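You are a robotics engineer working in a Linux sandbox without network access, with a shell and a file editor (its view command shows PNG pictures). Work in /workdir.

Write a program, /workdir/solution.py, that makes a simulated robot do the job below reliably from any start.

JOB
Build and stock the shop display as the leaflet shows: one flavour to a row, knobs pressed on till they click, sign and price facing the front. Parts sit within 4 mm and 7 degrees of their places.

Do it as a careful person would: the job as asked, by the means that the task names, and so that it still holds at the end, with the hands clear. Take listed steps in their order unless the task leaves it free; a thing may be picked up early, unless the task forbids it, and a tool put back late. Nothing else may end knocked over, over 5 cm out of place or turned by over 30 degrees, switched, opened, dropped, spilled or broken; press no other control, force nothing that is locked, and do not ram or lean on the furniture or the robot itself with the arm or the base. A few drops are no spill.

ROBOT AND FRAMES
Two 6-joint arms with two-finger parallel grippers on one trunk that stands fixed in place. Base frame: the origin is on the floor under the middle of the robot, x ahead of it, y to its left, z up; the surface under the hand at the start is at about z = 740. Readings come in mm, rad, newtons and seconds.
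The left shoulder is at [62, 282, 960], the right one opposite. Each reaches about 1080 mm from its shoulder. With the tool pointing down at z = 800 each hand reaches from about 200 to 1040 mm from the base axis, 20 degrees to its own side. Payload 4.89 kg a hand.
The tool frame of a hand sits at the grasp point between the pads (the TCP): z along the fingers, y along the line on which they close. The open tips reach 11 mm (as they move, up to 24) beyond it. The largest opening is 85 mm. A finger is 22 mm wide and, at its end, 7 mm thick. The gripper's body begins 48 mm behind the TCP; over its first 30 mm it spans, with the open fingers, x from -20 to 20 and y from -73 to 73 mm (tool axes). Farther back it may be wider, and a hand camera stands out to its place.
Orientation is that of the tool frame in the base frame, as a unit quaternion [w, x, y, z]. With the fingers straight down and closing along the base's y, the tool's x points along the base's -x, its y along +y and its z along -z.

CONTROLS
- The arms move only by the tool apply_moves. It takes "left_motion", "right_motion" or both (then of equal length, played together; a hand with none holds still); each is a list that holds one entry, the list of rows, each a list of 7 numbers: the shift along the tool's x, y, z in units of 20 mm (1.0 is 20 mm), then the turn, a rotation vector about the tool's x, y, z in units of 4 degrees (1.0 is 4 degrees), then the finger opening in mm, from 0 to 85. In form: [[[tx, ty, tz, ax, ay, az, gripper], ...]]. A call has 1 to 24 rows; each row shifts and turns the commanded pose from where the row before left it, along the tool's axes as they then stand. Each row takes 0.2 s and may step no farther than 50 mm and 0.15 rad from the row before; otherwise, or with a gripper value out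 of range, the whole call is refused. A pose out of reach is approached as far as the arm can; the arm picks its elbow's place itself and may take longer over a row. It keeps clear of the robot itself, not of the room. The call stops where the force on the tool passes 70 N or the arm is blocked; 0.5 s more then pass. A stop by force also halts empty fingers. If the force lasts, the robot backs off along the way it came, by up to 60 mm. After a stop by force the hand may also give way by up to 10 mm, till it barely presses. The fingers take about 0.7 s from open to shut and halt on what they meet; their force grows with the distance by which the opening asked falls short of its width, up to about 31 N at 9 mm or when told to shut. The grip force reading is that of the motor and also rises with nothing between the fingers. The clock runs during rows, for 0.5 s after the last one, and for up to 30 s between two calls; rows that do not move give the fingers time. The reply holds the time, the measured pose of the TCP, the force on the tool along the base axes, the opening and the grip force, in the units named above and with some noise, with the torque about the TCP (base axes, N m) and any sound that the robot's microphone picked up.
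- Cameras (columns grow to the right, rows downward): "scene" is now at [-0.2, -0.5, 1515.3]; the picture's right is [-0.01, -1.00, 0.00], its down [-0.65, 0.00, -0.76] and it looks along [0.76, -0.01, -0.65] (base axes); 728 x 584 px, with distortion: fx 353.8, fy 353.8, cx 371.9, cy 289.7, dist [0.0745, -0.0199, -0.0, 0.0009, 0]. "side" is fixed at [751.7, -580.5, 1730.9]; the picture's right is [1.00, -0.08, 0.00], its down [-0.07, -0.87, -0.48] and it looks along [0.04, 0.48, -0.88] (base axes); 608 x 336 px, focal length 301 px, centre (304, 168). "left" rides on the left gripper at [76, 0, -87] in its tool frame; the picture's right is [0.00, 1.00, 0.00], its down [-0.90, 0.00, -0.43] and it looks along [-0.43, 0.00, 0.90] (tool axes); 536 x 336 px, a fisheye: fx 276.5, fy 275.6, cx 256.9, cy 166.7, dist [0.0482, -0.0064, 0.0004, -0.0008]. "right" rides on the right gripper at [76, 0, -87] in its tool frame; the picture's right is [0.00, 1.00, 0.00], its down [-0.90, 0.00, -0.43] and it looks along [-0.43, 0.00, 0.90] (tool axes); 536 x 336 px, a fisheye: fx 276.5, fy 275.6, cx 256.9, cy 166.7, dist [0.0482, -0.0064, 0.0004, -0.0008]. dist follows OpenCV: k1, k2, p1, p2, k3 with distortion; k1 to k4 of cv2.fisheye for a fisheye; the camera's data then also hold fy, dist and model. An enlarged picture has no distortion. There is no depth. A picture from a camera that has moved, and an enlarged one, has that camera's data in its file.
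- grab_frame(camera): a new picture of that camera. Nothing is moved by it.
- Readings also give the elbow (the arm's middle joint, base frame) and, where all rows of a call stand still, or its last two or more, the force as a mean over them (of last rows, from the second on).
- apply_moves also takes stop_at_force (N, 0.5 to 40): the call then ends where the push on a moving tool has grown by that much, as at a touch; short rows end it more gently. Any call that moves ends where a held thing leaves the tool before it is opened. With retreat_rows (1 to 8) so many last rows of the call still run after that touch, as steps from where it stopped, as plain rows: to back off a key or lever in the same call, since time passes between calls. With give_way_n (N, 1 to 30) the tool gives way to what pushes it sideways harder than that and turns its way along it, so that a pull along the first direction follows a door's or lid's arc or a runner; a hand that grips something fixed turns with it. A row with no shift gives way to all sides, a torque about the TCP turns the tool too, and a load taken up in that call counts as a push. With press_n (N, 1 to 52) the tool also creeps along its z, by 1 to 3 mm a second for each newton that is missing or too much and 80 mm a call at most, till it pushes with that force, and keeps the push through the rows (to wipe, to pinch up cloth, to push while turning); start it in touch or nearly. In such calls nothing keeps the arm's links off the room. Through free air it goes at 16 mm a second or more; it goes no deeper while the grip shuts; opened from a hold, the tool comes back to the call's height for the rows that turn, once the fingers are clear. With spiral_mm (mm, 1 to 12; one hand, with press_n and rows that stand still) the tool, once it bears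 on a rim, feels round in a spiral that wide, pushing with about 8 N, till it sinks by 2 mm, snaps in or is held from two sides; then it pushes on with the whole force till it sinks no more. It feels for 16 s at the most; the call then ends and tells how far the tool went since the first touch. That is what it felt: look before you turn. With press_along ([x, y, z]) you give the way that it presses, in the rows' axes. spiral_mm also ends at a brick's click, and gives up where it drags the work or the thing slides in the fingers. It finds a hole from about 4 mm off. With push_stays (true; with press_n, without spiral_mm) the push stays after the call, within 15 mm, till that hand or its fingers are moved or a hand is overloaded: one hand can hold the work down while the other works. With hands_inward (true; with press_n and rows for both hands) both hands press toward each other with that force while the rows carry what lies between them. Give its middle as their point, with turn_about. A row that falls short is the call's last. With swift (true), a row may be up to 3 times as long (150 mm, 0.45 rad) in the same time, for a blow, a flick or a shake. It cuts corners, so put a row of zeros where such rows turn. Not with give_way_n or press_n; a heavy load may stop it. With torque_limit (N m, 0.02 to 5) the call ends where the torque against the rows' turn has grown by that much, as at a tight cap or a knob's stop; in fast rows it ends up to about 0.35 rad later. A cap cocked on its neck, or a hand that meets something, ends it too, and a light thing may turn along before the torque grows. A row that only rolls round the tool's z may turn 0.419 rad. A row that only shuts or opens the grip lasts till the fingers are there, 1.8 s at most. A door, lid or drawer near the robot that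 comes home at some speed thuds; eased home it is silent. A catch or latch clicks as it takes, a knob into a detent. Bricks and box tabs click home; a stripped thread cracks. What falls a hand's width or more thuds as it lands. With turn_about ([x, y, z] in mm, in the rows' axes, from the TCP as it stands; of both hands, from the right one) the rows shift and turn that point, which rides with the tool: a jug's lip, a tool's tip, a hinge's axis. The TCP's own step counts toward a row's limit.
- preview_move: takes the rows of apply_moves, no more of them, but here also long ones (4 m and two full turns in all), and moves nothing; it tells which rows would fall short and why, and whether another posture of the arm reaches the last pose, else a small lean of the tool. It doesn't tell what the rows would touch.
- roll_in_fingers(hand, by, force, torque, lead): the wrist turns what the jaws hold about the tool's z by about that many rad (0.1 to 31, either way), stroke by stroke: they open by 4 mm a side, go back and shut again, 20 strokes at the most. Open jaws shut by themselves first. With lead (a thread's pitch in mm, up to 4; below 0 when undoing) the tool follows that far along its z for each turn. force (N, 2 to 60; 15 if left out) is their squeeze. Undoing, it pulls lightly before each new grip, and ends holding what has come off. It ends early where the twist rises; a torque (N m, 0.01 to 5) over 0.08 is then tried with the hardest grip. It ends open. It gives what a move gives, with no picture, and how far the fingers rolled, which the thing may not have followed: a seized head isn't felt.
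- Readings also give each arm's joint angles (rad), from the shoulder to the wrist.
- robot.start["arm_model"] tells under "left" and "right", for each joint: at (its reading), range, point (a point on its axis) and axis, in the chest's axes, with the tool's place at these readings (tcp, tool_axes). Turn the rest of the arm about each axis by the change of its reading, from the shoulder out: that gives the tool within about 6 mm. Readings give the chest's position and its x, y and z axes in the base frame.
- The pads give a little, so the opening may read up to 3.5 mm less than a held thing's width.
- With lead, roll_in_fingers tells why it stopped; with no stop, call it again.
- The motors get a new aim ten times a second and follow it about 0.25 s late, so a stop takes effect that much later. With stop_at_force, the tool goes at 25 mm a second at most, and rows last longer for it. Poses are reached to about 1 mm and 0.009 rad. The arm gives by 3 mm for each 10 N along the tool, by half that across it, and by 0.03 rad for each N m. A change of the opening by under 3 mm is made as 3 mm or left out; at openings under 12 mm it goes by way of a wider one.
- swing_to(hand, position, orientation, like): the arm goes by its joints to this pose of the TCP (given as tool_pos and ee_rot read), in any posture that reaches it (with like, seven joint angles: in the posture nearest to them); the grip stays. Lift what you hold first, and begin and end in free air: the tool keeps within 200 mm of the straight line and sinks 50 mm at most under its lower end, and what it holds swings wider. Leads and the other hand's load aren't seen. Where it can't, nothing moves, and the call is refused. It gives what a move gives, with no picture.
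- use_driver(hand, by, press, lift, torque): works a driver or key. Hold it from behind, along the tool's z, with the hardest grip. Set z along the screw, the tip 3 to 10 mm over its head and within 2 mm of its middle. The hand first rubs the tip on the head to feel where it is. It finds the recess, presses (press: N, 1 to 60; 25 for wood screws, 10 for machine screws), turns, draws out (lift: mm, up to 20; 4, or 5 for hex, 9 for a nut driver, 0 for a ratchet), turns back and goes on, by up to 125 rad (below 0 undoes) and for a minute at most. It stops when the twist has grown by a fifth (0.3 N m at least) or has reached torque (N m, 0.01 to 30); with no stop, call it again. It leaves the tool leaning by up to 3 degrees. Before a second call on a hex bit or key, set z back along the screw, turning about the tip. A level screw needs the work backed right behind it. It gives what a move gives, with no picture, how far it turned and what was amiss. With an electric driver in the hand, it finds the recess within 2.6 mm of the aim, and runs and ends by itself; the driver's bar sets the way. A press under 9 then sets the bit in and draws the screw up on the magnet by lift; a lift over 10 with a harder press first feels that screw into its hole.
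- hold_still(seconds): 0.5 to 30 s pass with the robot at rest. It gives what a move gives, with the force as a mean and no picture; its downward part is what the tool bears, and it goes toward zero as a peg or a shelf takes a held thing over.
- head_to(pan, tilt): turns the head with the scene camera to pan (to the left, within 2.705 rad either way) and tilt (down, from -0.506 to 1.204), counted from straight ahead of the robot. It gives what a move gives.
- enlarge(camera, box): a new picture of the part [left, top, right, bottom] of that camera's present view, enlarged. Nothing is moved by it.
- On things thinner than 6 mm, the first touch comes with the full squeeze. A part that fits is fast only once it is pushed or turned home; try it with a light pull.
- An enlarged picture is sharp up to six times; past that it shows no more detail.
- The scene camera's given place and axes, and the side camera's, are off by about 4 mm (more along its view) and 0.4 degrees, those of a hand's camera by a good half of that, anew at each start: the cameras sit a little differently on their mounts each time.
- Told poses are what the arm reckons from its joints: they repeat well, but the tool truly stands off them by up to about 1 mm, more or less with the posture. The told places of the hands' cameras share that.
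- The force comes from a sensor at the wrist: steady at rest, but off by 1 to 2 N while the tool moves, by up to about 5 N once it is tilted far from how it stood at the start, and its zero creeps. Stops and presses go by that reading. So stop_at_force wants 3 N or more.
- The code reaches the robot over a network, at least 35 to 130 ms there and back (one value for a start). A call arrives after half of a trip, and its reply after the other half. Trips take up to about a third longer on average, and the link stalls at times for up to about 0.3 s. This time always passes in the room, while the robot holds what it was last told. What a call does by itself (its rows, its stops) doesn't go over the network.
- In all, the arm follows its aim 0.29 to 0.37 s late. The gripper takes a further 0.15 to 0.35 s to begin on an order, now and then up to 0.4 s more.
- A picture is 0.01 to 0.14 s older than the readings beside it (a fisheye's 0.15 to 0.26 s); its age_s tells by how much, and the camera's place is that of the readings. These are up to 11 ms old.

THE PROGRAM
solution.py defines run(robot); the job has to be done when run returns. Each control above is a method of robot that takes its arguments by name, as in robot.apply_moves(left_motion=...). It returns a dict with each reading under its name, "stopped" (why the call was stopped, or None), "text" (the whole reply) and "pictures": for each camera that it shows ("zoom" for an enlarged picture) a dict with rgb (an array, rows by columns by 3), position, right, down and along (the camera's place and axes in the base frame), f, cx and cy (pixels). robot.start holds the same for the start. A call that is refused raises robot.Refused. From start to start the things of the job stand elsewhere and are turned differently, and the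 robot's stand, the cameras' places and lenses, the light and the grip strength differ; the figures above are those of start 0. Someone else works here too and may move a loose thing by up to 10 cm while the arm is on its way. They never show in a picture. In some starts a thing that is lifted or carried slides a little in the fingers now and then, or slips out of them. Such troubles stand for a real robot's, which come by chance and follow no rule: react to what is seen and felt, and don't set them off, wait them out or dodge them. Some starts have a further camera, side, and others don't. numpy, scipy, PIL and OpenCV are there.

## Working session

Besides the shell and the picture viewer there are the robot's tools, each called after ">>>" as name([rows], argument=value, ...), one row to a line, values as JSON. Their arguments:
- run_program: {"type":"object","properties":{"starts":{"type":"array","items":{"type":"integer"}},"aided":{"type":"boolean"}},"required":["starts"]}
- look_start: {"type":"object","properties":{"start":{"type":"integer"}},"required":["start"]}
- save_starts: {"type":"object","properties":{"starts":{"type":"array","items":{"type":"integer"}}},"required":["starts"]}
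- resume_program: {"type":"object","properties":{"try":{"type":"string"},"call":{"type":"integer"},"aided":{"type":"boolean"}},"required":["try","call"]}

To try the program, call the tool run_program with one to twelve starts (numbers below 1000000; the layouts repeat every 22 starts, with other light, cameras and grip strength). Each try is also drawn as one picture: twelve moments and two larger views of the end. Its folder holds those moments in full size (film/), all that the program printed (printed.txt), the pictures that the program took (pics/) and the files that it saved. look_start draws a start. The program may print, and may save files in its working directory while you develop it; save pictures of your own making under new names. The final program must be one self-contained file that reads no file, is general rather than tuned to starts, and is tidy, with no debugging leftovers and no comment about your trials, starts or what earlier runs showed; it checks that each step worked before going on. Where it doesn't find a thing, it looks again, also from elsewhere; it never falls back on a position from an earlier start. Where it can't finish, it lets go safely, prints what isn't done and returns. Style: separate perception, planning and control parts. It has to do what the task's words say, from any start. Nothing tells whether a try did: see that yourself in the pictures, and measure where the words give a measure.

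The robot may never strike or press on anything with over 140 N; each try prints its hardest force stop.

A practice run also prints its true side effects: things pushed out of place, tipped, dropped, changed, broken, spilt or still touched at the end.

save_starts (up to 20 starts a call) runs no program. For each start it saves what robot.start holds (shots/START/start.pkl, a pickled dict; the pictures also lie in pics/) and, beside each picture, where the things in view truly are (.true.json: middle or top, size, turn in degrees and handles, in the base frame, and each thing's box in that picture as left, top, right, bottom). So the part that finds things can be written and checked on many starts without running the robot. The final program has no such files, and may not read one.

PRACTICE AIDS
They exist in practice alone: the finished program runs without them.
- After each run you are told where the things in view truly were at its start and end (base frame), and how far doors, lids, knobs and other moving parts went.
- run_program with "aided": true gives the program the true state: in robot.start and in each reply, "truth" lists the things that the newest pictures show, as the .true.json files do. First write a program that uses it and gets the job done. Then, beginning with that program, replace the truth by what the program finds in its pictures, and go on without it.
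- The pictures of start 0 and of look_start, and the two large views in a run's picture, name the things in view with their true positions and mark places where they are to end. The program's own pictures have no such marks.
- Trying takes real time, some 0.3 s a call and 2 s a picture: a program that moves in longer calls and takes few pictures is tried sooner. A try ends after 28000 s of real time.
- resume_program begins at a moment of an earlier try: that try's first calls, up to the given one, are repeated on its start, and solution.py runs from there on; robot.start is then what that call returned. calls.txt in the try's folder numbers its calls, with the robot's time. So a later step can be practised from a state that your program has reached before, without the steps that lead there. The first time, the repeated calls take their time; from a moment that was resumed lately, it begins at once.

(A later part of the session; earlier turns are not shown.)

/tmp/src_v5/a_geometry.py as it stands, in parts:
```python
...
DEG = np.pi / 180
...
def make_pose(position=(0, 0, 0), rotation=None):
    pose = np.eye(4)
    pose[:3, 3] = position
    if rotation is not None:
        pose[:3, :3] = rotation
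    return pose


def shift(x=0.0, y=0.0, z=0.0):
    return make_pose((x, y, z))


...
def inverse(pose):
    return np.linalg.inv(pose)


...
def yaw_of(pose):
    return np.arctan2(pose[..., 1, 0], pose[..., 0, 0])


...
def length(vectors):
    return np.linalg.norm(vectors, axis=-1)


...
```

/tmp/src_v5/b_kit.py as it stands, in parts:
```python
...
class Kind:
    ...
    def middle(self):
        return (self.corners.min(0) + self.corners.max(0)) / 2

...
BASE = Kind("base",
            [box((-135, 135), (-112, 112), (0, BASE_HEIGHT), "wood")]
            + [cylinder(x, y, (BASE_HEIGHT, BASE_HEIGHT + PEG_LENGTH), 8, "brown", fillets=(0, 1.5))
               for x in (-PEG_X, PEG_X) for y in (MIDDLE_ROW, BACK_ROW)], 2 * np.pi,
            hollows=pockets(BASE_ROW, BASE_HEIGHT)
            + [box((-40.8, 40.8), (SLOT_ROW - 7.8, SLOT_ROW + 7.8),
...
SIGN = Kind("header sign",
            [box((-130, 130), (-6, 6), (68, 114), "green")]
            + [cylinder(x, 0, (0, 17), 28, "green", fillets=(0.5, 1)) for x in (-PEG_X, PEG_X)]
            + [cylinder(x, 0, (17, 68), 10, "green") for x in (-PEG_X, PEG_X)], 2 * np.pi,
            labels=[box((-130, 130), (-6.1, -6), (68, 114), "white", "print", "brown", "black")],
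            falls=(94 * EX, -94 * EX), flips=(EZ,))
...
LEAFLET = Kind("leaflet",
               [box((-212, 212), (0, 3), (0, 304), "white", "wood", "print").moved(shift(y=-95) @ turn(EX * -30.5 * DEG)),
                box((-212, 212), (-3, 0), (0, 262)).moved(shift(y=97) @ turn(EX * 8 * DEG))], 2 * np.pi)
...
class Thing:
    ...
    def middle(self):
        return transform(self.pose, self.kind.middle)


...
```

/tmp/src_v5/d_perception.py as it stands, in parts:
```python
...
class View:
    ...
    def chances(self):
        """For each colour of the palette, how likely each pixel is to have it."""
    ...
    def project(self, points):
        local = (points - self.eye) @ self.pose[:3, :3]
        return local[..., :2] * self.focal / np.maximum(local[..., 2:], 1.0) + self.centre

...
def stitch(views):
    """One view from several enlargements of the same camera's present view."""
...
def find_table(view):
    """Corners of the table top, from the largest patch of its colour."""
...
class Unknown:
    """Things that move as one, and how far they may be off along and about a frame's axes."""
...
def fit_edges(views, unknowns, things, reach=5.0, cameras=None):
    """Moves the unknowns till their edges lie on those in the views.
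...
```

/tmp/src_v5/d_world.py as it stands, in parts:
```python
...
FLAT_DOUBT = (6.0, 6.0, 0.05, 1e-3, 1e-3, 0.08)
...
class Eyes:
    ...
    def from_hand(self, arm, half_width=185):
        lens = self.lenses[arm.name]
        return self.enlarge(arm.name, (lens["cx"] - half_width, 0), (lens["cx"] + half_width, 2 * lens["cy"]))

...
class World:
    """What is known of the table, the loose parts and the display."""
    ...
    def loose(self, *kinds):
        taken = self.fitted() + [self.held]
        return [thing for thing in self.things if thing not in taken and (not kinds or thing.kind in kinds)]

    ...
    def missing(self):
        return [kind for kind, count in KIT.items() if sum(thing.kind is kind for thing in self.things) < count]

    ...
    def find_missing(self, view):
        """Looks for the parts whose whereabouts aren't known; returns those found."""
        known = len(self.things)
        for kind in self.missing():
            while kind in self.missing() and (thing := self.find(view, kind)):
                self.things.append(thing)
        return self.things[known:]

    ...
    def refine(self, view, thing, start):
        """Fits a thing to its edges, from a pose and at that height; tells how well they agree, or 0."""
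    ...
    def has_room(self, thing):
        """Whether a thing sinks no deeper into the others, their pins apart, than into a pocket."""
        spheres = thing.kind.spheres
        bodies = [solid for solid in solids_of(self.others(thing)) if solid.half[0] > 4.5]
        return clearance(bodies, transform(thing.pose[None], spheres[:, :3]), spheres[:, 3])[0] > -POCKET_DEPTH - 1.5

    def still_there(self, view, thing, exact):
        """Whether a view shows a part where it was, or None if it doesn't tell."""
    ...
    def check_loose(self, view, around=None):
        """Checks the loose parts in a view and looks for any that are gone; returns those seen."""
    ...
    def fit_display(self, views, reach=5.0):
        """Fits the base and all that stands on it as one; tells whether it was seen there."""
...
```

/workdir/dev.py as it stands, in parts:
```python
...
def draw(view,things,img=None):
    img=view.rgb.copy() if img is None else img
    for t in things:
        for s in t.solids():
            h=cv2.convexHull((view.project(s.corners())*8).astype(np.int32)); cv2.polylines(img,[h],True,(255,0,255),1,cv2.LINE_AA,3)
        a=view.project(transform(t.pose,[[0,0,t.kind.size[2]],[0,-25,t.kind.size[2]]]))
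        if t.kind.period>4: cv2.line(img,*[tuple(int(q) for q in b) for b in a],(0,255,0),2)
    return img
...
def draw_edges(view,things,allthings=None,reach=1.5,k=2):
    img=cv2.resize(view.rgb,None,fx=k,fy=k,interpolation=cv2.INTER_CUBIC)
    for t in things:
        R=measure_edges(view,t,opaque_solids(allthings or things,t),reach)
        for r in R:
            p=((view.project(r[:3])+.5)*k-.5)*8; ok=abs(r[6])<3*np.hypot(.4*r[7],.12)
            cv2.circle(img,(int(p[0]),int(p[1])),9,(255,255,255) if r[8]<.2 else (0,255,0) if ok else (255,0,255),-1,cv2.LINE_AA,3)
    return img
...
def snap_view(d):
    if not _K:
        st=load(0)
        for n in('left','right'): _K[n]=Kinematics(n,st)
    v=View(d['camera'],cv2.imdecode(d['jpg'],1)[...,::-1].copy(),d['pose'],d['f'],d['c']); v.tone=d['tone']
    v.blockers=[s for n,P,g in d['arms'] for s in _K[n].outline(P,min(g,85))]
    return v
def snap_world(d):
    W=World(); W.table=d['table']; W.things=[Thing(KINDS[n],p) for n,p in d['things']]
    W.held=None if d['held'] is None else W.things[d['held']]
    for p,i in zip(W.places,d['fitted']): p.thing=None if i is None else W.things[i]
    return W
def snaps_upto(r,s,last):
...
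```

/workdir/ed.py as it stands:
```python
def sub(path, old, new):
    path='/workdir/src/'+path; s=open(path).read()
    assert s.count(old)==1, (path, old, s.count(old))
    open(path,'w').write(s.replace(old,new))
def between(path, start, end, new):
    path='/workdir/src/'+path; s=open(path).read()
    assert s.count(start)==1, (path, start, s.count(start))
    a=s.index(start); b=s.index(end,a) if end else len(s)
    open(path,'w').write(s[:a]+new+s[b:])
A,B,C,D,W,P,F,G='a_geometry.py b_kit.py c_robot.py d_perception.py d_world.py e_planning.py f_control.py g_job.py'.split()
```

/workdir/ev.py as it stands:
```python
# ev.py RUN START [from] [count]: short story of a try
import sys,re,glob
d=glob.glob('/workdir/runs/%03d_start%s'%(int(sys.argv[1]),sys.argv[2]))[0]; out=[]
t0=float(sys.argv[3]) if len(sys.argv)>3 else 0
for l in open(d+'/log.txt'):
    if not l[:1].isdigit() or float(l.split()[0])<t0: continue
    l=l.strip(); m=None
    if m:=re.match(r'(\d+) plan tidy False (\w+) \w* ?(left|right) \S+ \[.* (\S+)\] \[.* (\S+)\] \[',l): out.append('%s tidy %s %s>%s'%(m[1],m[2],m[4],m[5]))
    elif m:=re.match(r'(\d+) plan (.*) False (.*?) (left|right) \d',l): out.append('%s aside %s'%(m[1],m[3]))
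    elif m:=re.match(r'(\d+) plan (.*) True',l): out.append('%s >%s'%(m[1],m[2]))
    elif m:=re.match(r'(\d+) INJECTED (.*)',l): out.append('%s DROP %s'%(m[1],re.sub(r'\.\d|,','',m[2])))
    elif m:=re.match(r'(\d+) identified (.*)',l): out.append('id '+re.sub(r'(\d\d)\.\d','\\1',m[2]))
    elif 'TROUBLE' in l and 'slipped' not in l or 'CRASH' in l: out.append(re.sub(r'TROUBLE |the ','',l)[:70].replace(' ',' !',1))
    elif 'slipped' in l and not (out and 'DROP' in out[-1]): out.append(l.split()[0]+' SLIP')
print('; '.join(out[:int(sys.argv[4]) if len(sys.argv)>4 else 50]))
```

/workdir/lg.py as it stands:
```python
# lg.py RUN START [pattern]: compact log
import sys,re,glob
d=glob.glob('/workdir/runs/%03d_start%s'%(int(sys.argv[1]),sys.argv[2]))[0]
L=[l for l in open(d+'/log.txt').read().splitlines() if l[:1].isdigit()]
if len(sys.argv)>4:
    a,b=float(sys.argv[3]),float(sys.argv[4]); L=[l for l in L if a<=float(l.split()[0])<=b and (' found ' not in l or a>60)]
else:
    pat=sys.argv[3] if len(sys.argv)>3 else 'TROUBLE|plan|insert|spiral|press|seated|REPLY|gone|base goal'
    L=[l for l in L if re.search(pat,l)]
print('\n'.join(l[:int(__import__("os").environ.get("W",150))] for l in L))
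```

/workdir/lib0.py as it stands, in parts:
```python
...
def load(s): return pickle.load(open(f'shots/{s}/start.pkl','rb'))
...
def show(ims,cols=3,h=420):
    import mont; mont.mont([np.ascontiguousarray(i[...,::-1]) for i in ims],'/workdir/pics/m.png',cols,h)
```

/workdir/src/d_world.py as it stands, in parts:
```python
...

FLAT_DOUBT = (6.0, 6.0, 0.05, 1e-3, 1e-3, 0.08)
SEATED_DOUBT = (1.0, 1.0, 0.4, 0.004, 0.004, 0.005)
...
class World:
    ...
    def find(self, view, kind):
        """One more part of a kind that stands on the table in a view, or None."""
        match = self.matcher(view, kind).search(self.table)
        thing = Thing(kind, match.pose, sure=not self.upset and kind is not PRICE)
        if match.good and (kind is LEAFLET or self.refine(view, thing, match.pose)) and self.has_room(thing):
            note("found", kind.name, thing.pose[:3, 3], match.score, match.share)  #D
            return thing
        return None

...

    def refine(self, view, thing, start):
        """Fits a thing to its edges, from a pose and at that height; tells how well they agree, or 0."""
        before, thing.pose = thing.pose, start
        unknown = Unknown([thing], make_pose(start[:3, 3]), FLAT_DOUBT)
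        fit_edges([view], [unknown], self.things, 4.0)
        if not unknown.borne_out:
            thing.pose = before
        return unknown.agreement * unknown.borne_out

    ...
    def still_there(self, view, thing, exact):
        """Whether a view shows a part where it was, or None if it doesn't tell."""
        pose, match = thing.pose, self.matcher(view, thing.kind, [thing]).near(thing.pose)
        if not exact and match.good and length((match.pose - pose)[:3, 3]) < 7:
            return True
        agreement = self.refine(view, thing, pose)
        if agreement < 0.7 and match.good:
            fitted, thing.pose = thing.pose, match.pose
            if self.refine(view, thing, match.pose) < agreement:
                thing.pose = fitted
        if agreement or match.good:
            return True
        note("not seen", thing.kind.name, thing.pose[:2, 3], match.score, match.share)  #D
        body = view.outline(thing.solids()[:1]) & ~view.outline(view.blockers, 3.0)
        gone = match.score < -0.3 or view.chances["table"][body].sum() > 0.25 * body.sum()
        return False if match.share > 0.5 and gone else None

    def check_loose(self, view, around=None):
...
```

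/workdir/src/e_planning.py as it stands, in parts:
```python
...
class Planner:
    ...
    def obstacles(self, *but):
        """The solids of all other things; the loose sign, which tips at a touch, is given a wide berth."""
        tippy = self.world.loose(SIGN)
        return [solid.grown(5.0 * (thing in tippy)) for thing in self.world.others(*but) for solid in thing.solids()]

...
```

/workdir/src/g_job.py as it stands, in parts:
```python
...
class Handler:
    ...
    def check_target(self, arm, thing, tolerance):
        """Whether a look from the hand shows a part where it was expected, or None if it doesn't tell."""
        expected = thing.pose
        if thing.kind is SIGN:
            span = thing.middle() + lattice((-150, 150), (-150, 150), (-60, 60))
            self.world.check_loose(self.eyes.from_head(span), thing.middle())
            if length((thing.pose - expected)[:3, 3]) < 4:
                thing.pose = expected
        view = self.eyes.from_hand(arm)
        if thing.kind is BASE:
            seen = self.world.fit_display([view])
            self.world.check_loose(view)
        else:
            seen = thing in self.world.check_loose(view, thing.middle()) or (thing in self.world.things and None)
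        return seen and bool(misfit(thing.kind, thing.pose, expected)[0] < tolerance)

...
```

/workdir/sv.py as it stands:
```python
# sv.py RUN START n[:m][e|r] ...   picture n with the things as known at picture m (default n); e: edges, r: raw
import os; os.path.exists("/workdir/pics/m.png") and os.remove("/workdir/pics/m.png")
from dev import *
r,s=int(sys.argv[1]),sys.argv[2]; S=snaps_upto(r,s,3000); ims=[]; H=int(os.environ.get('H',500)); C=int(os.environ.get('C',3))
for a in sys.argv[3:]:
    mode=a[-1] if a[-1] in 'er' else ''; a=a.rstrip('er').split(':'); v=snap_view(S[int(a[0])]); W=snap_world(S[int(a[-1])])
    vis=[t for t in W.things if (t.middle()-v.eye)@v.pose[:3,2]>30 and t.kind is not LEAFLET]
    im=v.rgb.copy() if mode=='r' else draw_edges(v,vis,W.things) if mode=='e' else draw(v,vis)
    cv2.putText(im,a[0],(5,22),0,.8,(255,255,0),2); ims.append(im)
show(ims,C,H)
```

View /workdir/pics/m.png

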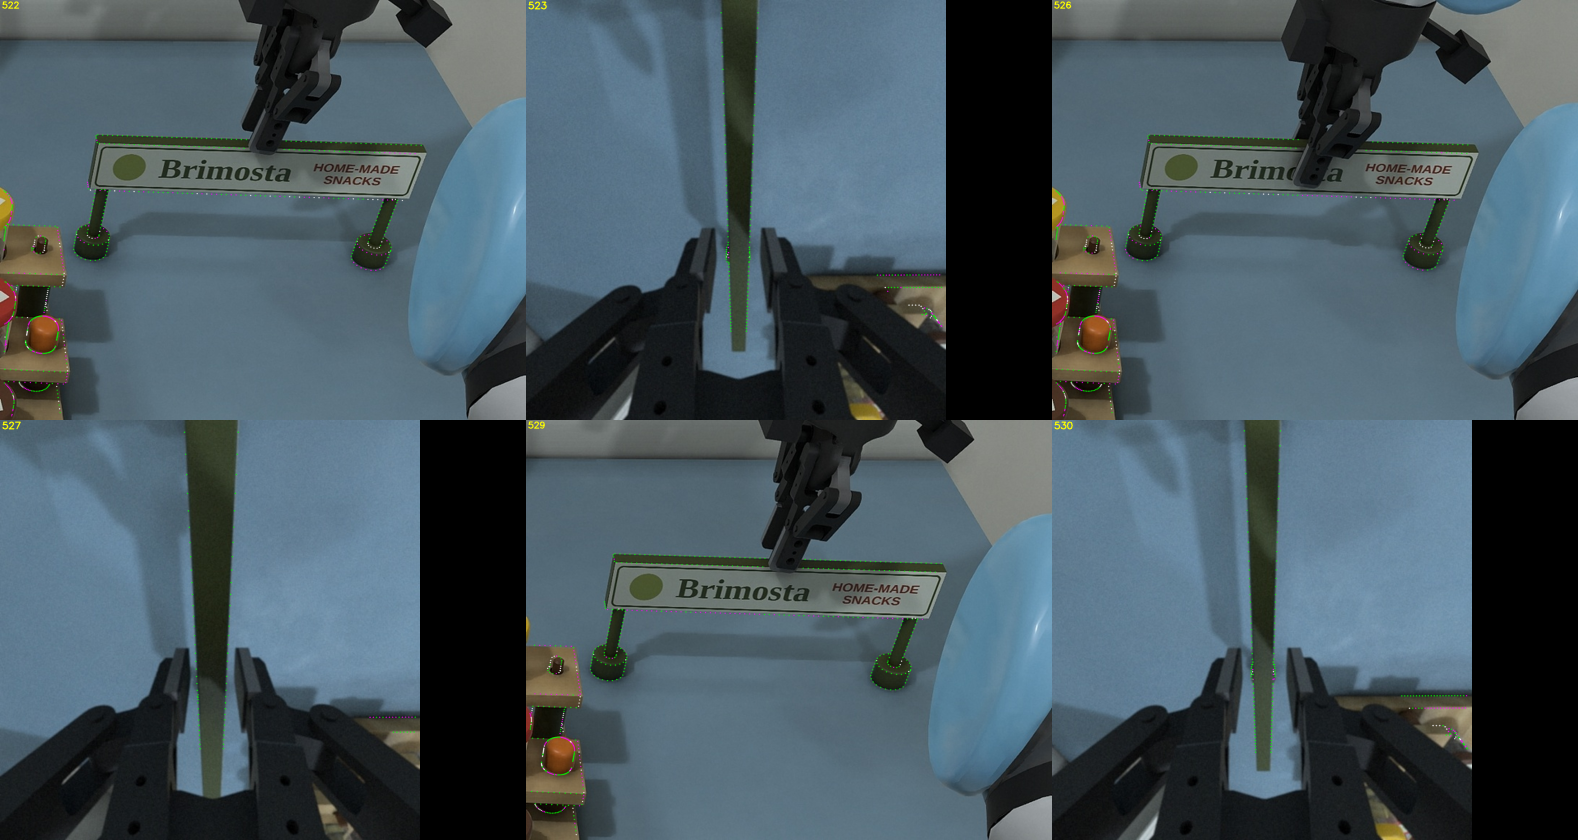

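```bash
cd /workdir && python3 - <<'EOF'
from ed import *
sub(G,'''        view = self.eyes.from_hand(arm)
        if thing.kind is BASE:
            seen = self.world.fit_display([view])
            self.world.check_loose(view)
        else:
            seen = thing in self.world.check_loose(view, thing.middle()) or (thing in self.world.things and None)
''','''        view, from_head = self.eyes.from_hand(arm), thing.pose
        if thing.kind is BASE:
            seen = self.world.fit_display([view])
            self.world.check_loose(view)
        else:
            seen = thing in self.world.check_loose(view, thing.middle()) or (thing in self.world.things and None)
        if thing.kind is SIGN and thing.upright:  # its ends are out of the hand's view
            thing.pose = thing.pose @ shift((inverse(thing.pose) @ from_head)[0, 3])
''')
EOF
python3 lg.py 023 220 612 655 | grep -v "settle\|  lies" | cut -c1-200; awk '$2>=612 && $2<=640' runs/023_start220/moves.txt | cut -c1-200; python3 lg.py 023 216 140 160 | grep -v "settle\|  lies" | cut -c1-200;
```

```text
614 pic 348 left
614 display [0.1 -0.2 0.0] 0.89 960
614   fit yellow tub 1.00 157 [0.4 0.8 0.1 -0.0 0.1 -0.0]
614 seated left yellow tub 1.04 0.07 [-0.1 1.0 0.1]
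614 plan right red tub True red tub left 1.64 [-22.3 0.0 16.1]
618 pic 350 left
618 not seen red tub [970.7 217.3] -0.25 0.45
623 pic 353 left
623 not seen red tub [970.7 217.3] -0.14 0.14
627 gripped red tub 0.00 [0.3 -0.1 0.0]
631 TROUBLE the fingers missed the red tub
638 pic 360 scene
638 pic 361 scene
638 pic 362 scene
638 found red tub [952.1 288.6 740.0] 0.79 0.91
638 pic 363 scene
646 pic 366 left
651 pic 368 left
651 identified red tub up 1.00 [954.5 287.8 766.0]
651 plan right red tub True red tub left 1.63 [-12.3 -0.0 8.1]
#347 614.1 l [844.1 0.4 942.1] [0.0 0.3 -0.6] gap 58.0 F [0.6 0.0 -0.2] T [0.0, 0.1, 0.0]   
#349 618.4 l [968.9 217.3 857.9] [0.6 -0.1 -1.1] gap 64.0 F [1.3 0.2 -0.3] T [-0.03, 0.19, 0.03]   
#351 619.6 l [967.8 217.6 859.2] [0.1 0.2 -0.9] gap 64.0 F [0.9 0.2 -0.2] T [-0.04, 0.13, 0.01]   
#352 623.2 l [968.6 217.5 795.9] [0.9 0.1 -1.2] gap 64.0 F [1.1 0.2 -0.3] T [-0.03, 0.16, 0.02] {'stop_at_force': 7.0}  
#354 624.4 l [968.4 217.2 794.1] [1.0 -0.1 -1.1] gap 64.0 F [1.2 0.1 -1.0] T [-0.02, 0.14, 0.03]   
#355 626.7 l [968.5 217.3 794.3] [1.1 0.0 -0.9] gap 0.0 F [1.2 0.1 -0.5] T [-0.03, 0.17, 0.02]   
#356 628.9 l [968.5 217.3 794.4] [1.1 0.0 -0.8] gap 64.0 F [0.9 0.3 -0.5] T [-0.04, 0.12, 0.02]   
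#357 631.2 l [968.4 217.3 860.0] [1.0 0.0 -0.2] gap 64.0 F [1.1 0.3 -0.6] T [-0.04, 0.14, -0.01]   
#358 636.6 l [480.5 600.8 1048.0] [0.5 0.8 -2.0] gap 64.0 F [0.3 0.0 -0.1] T [0.02, 0.05, 0.01]   
#359 637.5 l [480.6 600.8 1048.0] [0.6 0.8 -2.0] gap 64.0 F [0.4 -0.3 -0.5] T [0.06, 0.06, 0.01]   
142 pic 60 right
142 base goal [740.3 -103.8] -89.64
146 pic 62 right
151 pic 65 right
151 not seen knob [645.5 -231.0] -0.60 0.60
154 pic 67 right
154 TROUBLE the knob has moved
158 pic 69 scene
158 pic 70 scene
158 pic 71 scene
158 found knob [732.0 -251.1 740.0] 0.98 1.00
158 base goal [740.3 -103.8] -89.64
```

```bash
cd /workdir && for t in "215 232" "285 302" "358 373"; do set -- $t; awk -v a=$1 -v b=$2 '$2>=a && $2<=b' runs/023_start214/moves.txt | cut -c1-220; echo; done; awk '$2>=148 && $2<=163' runs/023_start213/moves.txt | cut -c1-220; python3 ev.py 023 214
```

```text
#97 216.3 r [877.5 -461.5 853.8] [-1.1 0.3 0.5] gap 36.1 F [-0.3 0.6 0.9] T [-0.1, -0.04, 0.03]   
#99 217.8 r [878.5 -461.8 852.6] [-1.2 -0.0 -0.2] gap 36.1 F [0.1 0.2 1.0] T [-0.04, 0.02, 0.02]   
#100 221.5 r [878.7 -461.3 790.5] [-1.0 0.5 0.7] gap 36.1 F [0.0 -0.1 0.6] T [0.0, 0.02, 0.03] {'stop_at_force': 7.0}  
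#102 222.8 r [878.6 -461.4 788.3] [-1.1 0.5 0.7] gap 36.1 F [-0.1 0.5 1.1] T [-0.08, 0.01, 0.02]   
#103 224.5 r [878.6 -461.4 788.4] [-1.1 0.5 0.8] gap 23.9 F [0.0 0.5 1.1] T [-0.07, 0.02, 0.03]   
#104 226.8 r [878.0 -461.1 853.2] [-1.7 0.8 0.6] gap 23.9 F [0.3 0.1 0.1] T [0.0, 0.05, 0.01]   
#105 228.7 r [865.2 -322.2 873.5] [0.0 0.0 0.0] gap 0.0 F [0.0 -0.5 1.0] T [0.07, 0.01, 0.02]  stopped in row 6 (right hand): the held thing left the tool; the commanded  
#106 230.6 r [865.3 -322.5 873.5] [0.1 -0.3 0.0] gap 0.0 F [0.1 0.0 0.2] T [-0.01, 0.02, 0.02]   

#135 286.8 r [890.6 -286.5 837.8] [0.0 0.3 0.2] gap 36.1 F [-0.1 0.4 0.7] T [-0.07, 0.01, 0.01]   
#137 290.9 r [890.5 -286.6 774.2] [-0.1 0.2 -0.4] gap 36.1 F [0.4 0.1 1.0] T [-0.05, 0.1, 0.01] {'stop_at_force': 7.0}  
#139 292.2 r [891.7 -286.7 773.1] [0.1 0.4 0.1] gap 36.1 F [0.0 0.6 0.9] T [-0.11, 0.05, 0.0]   
#140 293.9 r [891.7 -286.7 773.1] [0.1 0.4 0.1] gap 23.7 F [0.2 0.7 0.7] T [-0.11, 0.07, 0.01]   
#141 296.2 r [891.6 -287.1 837.5] [0.0 -0.0 -0.5] gap 23.7 F [-0.1 0.0 -0.1] T [-0.01, 0.0, -0.02]   
#142 299.8 r [760.5 43.9 857.2] [0.0 0.0 0.0] gap 0.0 F [0.1 0.3 0.8] T [-0.08, 0.03, 0.02]  stopped in row 15 (right hand): the held thing left the tool; the commanded 
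#143 301.6 r [760.6 44.0 857.1] [0.1 0.1 -0.1] gap 0.0 F [-0.2 0.3 0.6] T [-0.09, -0.01, 0.0]   

#171 360.0 r [877.5 -371.5 837.4] [-0.6 -0.1 -0.2] gap 35.6 F [0.2 0.2 0.4] T [-0.07, 0.02, 0.0]   
#173 364.0 r [877.5 -371.3 774.3] [-0.6 0.1 -0.3] gap 35.6 F [-0.2 0.4 1.0] T [-0.08, 0.01, 0.05] {'stop_at_force': 7.0}  
#175 365.4 r [878.5 -371.6 772.8] [-0.4 0.1 -0.1] gap 35.6 F [0.2 0.4 1.2] T [-0.07, 0.05, 0.03]   
#176 367.3 r [878.5 -371.6 772.9] [-0.4 0.1 0.0] gap 23.9 F [0.5 0.3 1.1] T [-0.05, 0.07, 0.04]   
#177 369.6 r [878.1 -371.7 837.6] [-0.8 0.0 -0.3] gap 23.9 F [0.2 0.1 0.1] T [-0.04, 0.06, 0.02]   
#178 371.2 r [805.5 -324.8 857.0] [0.0 0.0 0.0] gap 0.0 F [0.9 0.1 0.2] T [-0.03, 0.12, 0.01]  stopped in row 5 (right hand): the held thing left the tool; the commanded  

#61 148.3 r [704.2 -157.9 771.3] [1.1 0.5 1.0] gap 33.6 F [0.3 0.0 0.1] T [0.03, 0.03, 0.03] {'stop_at_force': 7.0}  
#63 149.7 r [704.2 -157.8 769.4] [1.0 0.5 1.3] gap 33.6 F [0.5 -0.1 0.7] T [0.03, 0.08, 0.02]   
#64 151.6 r [704.2 -157.7 769.5] [1.0 0.6 1.4] gap 21.6 F [0.5 0.1 0.7] T [0.01, 0.08, 0.01]   
#65 153.9 r [704.7 -157.8 834.0] [1.5 0.5 0.9] gap 21.6 F [0.0 -0.4 -0.4] T [0.06, -0.02, 0.02]   
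#66 156.9 r [866.2 -364.3 834.1] [0.0 -0.9 -0.1] gap 21.6 F [-0.3 0.2 -0.4] T [-0.04, -0.05, 0.01]   
#68 158.2 r [866.0 -362.3 824.6] [0.2 -0.3 0.2] gap 21.6 F [0.1 -0.1 0.2] T [0.02, 0.01, 0.03]   
#69 161.0 r [867.4 -363.1 784.4] [0.0 0.0 0.0] gap 0.0 F [-0.8 0.3 1.9] T [0.05, 0.01, 0.03] {'stop_at_force': 8.0} stopped in row 11 (right hand): the held thing left the tool; the commanded 
#70 162.9 r [867.3 -363.0 784.4] [-0.1 0.1 0.0] gap 0.0 F [-0.8 0.0 1.3] T [0.04, -0.04, 0.01]   
id price block up 1.00 [626 57 756]; 176 >left tall post; 210 >right tall post; 229 SLIP; id tall post up 1.00 [873 -411 781]; 251 >right tall post; 283 >left short post; 300 SLIP; id short post up 1.00 [680 -10 784]; 325 tidy short 1.0>1.0; 358 >left short post; 371 SLIP; id short post up 1.00 [879 -380 764]; 394 >left short post; 426 aside header sign; 457 >right short post; 494 >middle shelf; 539 >top shelf; 572 >left knob; 611 >right knob; 654 >right yellow tub; 692 >middle yellow tub; 734 >left yellow tub; 771 >right red tub; 817 >middle red tub; 859 >left red tub; 895 >right brown tub; 931 >middle brown tub; 969 >left brown tub; 1005 >price block; 1047 >header sign
```

```bash
cd /workdir && H=380 python3 sv.py 23 220 350 353
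```

```text
(no output)
```

View /workdir/pics/m.png

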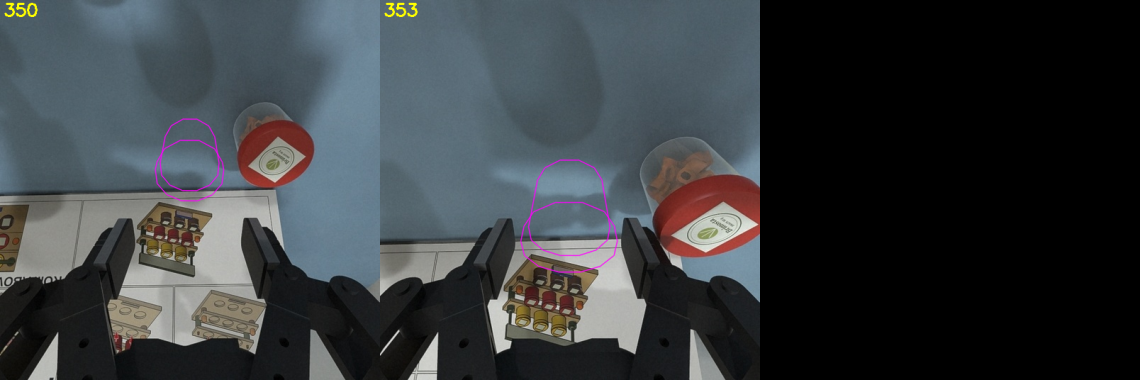

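```bash
cd /workdir && python3 - <<'EOF'
from ed import *
sub(W,'''        gone = match.score < -0.3 or view.chances["table"][body].sum() > 0.25 * body.sum()
        return False if match.share > 0.5 and gone else None
''','''        bare = view.chances["table"][body].sum() / (body.sum() + 50)
        return False if bare > 0.7 or (match.share > 0.5 and (match.score < -0.3 or bare > 0.25)) else None
''')
EOF
python3 - <<'EOF'
from dev import *
S=snaps_upto(23,'220',360); v=snap_view(S[350]); W=snap_world(S[350]); t=min(W.loose(RED_TUB),key=lambda t:length(t.pose[:2,3]-(970,217)))
print(W.still_there(v,t,True),[(l.pose[:2,3],yaw_of(l.pose)/DEG) for l in W.loose(LEAFLET)])
print([(t.kind.name,t.pose[:2,3].round()) for t in W.check_loose(v,t.middle())])
v0=snap_view(S[360]); v1=snap_view(S[361]); v2=snap_view(S[362])
show([draw(x,W.loose(LEAFLET)) for x in (v,v1,v2)],3,420)
EOF
export OMP_NUM_THREADS=1 OPENBLAS_NUM_THREADS=1; (nohup python3 exp/jobsim.py 100 200 > /tmp/js1.txt 2>&1 &) 
```

```text
False [(array([1116.44744873,   91.15350342]), np.float64(-90.16931006669162))]
[('red tub', array([956., 279.]))]Traceback (most recent call last):
  File "<stdin>", line 5, in <module>
KeyError: 361
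```

View /workdir/pics/m.png

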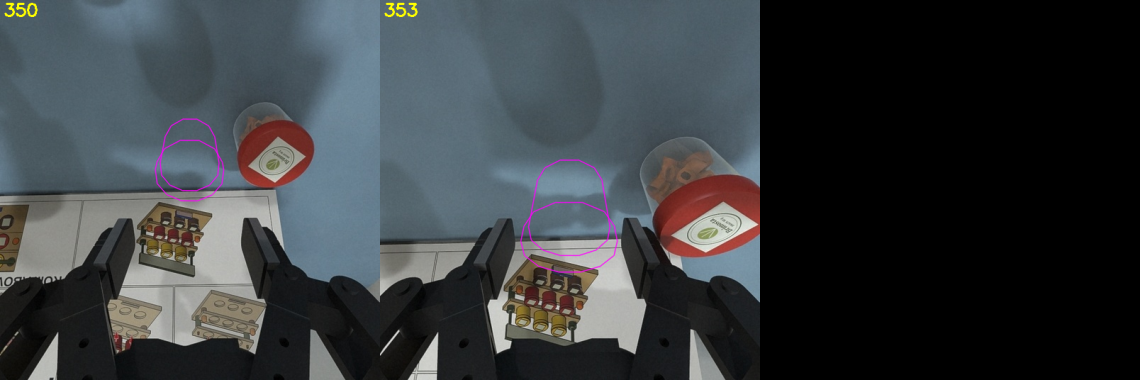

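```bash
cd /workdir && python3 - <<'EOF'
from dev import *
ims=[]
for r,s in ((23,'220'),(23,'213'),(23,'217'),(23,'212'),(23,'215'),(23,'221')):
    S=snaps_upto(r,s,60); W=snap_world(S[max(S)]); sc=[n for n in S if S[n]['camera']=='scene'][:3]
    v=stitch([snap_view(S[n]) for n in sc]); 
    h=[n for n in S if S[n]['camera']!='scene']
    im=draw(v,W.loose(LEAFLET)); p=v.project(W.loose(LEAFLET)[0].middle()).astype(int); ims.append(im[:p[1]+260,max(p[0]-330,0):p[0]+330]); print(W.loose(LEAFLET)[0].pose[:2,3],yaw_of(W.loose(LEAFLET)[0].pose)/DEG)
show(ims,3,400)
EOF
```

```text
[1116.44744873   91.15350342] -90.16931006669162
[1128.5592041   102.27105713] -96.22320375109283
[1134.91145833 -160.34000651] -97.95288766092168
[1123.1829834    49.87280273] -90.16931006669162
[1129.39208984   23.39691162] -89.953099577963
[1152.35913086  -75.97094727] -101.41225548057947
```

View /workdir/pics/m.png

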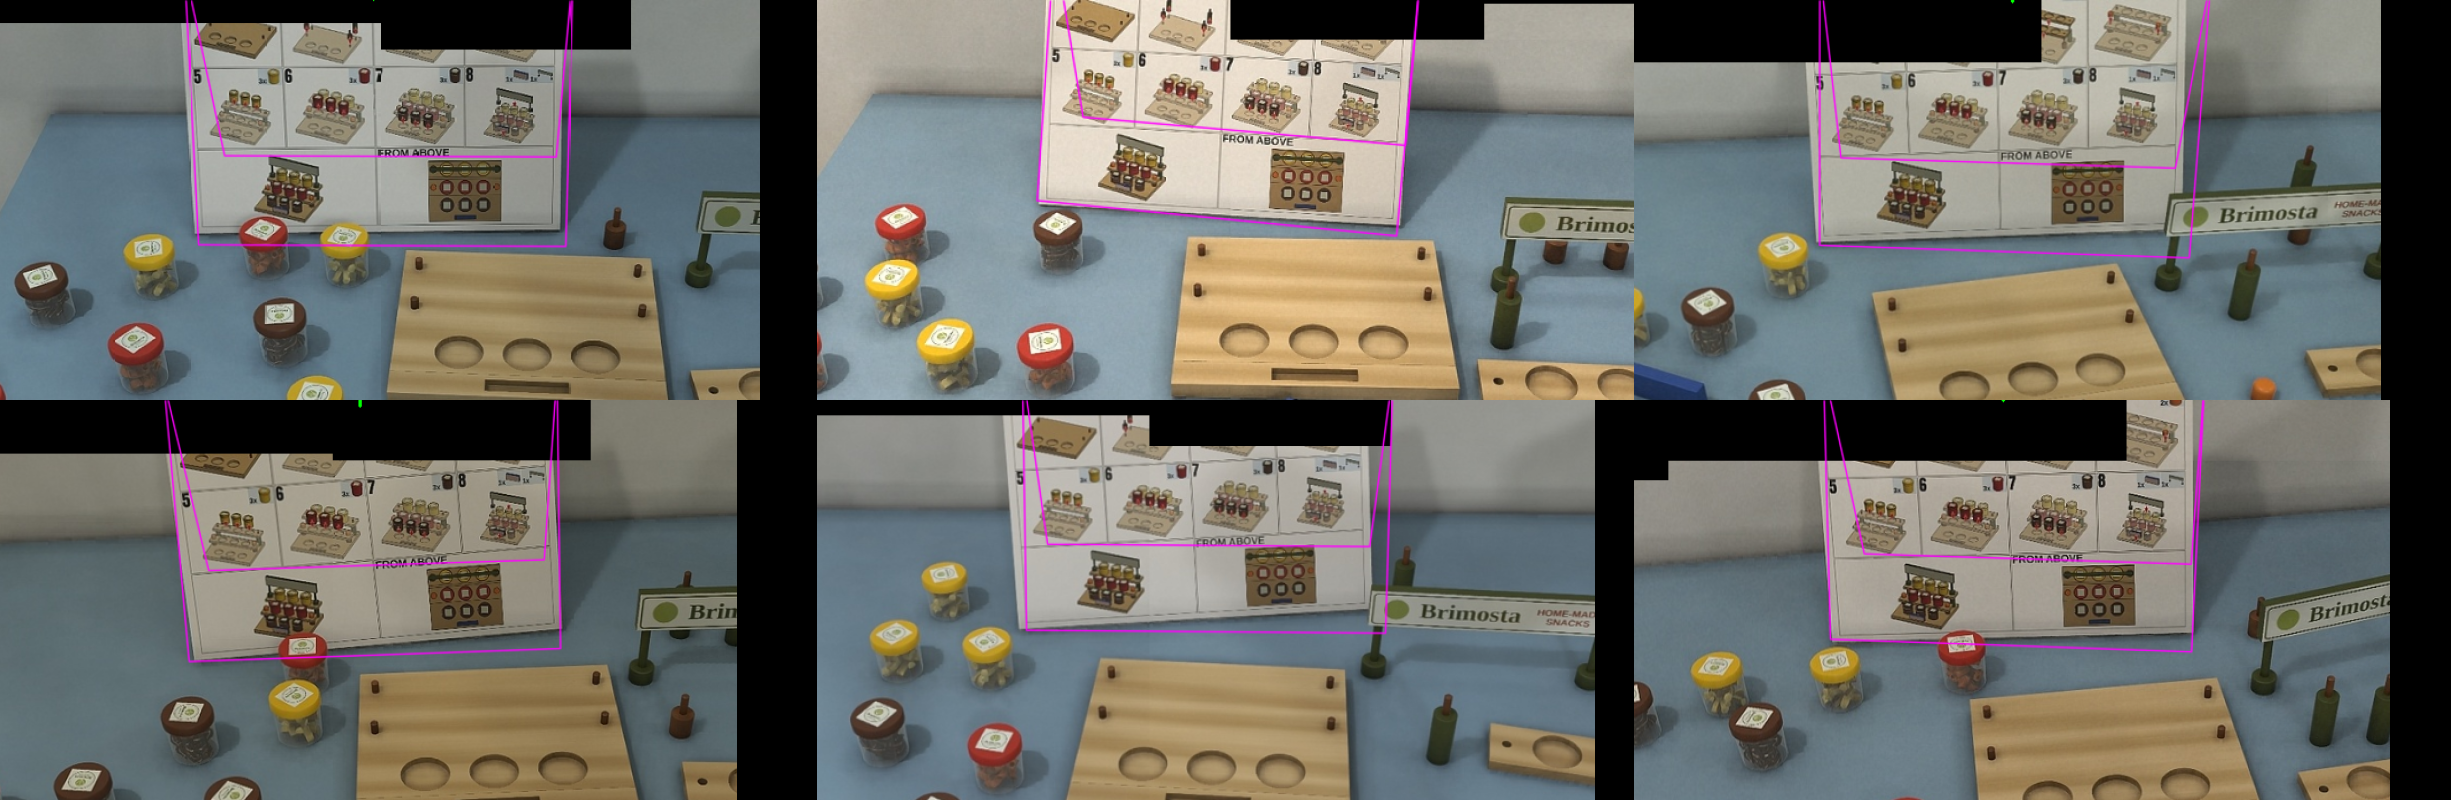

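```bash
cd /workdir && cat > exp/leaf.py <<'EOF'
from dev import *
ims=[]
for s in map(int,sys.argv[1:]):
    r=22 if s<212 else 23
    S=snaps_upto(r,str(s),60); W=snap_world(S[max(S)]); sc=[n for n in S if S[n]['camera']=='scene']
    v=stitch([snap_view(S[n]) for n in sc[:3]]); v.blockers=snap_view(S[sc[0]]).blockers
    # calibrated head pose: from a later picture
    later=[n for n in sc[3:]]
    if later: v.pose=S[later[0]]['pose']
    L=W.loose(LEAFLET)[0]; p0=L.pose
    out=[]
    for reach in (40,12):
        u=Unknown([L],make_pose(L.pose[:3,3]),(30,30,.05,1e-3,1e-3,.15)); fit_edges([v],[u],W.things,reach); out.append('%.2f %d'%(u.agreement,u.count))
    print(s,p0[:2,3].round(),round(yaw_of(p0)/DEG,1),'->',L.pose[:2,3].round(),round(yaw_of(L.pose)/DEG,1),out,bool(later))
    im=draw_edges(v,[L],W.things,4,1); p=v.project(L.middle()).astype(int); ims.append(im[:p[1]+260,max(p[0]-330,0):p[0]+330])
show(ims,3,330)
EOF
python3 exp/leaf.py 220 213 217 212 215 221
```

```text
220 [1116.   91.] -90.2 -> [1132.  104.] -88.1 ['0.93 204', '0.93 204'] True
213 [1129.  102.] -96.2 -> [1142.  104.] -92.2 ['0.96 228', '0.96 228'] True
217 [1135. -160.] -98.0 -> [1152. -156.] -91.4 ['0.93 217', '0.93 217'] True
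212 [1123.   50.] -90.2 -> [1137.   53.] -85.6 ['0.88 225', '0.88 225'] True
215 [1129.   23.] -90.0 -> [1143.   33.] -83.8 ['0.94 222', '0.94 222'] True
221 [1152.  -76.] -101.4 -> [1167.  -74.] -96.0 ['0.93 224', '0.93 224'] True
```

View /workdir/pics/m.png

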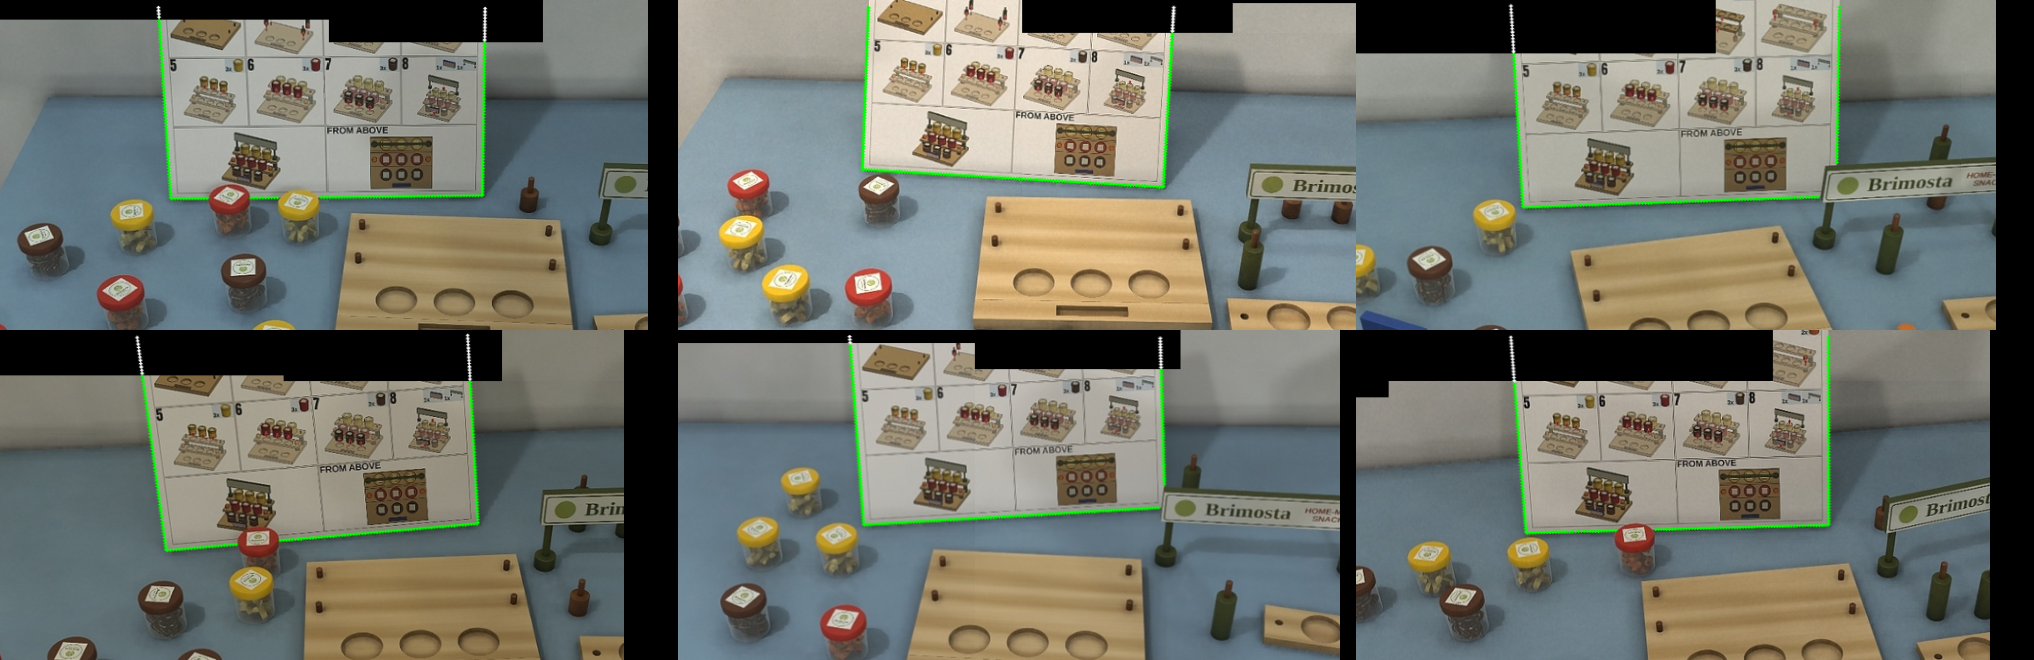

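```bash
cd /workdir && python3 - <<'EOF'
from ed import *
sub(W,'''        if match.good and (kind is LEAFLET or self.refine(view, thing, match.pose)) and self.has_room(thing):
''','''        if match.good and kind is LEAFLET:
            self.refine(view, thing, match.pose, ROUGH_DOUBT, 40.0)
        if match.good and (kind is LEAFLET or self.refine(view, thing, match.pose)) and self.has_room(thing):
''')
sub(W,"def refine(self, view, thing, start):","def refine(self, view, thing, start, doubt=FLAT_DOUBT, reach=4.0):")
sub(W,'''        unknown = Unknown([thing], make_pose(start[:3, 3]), FLAT_DOUBT)
        fit_edges([view], [unknown], self.things, 4.0)
''','''        unknown = Unknown([thing], make_pose(start[:3, 3]), doubt)
        fit_edges([view], [unknown], self.things, reach)
''')
sub(W,"FLAT_DOUBT = (6.0","ROUGH_DOUBT = (30.0, 30.0, 0.05, 1e-3, 1e-3, 0.15)\nFLAT_DOUBT = (6.0")
sub(P,'''the loose sign, which tips at a touch, is given a wide berth."""
        tippy = self.world.loose(SIGN)''','''those that tip at a touch are given a wide berth."""
        tippy = self.world.loose(SIGN, LEAFLET)''')
EOF
cat > exp/leaf.py <<'EOF'
from dev import *
ims=[]
for s in map(int,sys.argv[1:]):
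    r=22 if s<212 else 23
    S=snaps_upto(r,str(s),60); W0=snap_world(S[max(S)]); sc=[n for n in S if S[n]['camera']=='scene']
    v=stitch([snap_view(S[n]) for n in sc[:3]]); v.blockers=snap_view(S[sc[0]]).blockers
    v.pose=S[sc[3]]['pose']
    W=World(); W.table=find_table(v); W.things=[t for t in snap_world(S[sc[3]]).things if t.kind is BASE]; W.find_missing(v)
    L=W.loose(LEAFLET)[0]; u=Unknown([L],make_pose(L.pose[:3,3]),FLAT_DOUBT); p=L.pose; fit_edges([v],[u],W.things,4)
    print(s,p[:2,3].round(),round(yaw_of(p)/DEG,1),'%.2f'%u.agreement,(L.pose-p)[:2,3].round(1),[k.name for k in W.missing()],flush=True)
    old=pickle.load(open('worlds/world%d.pkl'%(s%22),'rb')); pickle.dump((old[0],[(k,L.pose if k=='leaflet' else q) for k,q in old[1]]),open('/tmp/w%d.pkl'%(s%22),'wb'))
EOF
python3 exp/leaf.py $(seq 202 221); cat /tmp/js1.txt | grep -c ok; grep FAIL /tmp/js1.txt | cut -c1-200
```

```text
202 [1147.  -14.] -96.3 0.98 [ 0. -0.] ['short post']
2
102 FAIL 9s B ...!no free way for the right arm !no free way for the right arm !no free way for the right arm !no free way for the right arm !no free way for the right arm !no free way for the right aTraceback (most recent call last):
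  File "/workdir/exp/leaf.py", line 7, in <module>
    v.pose=S[sc[3]]['pose']
             ~~^^^
IndexError: list index out of range
```

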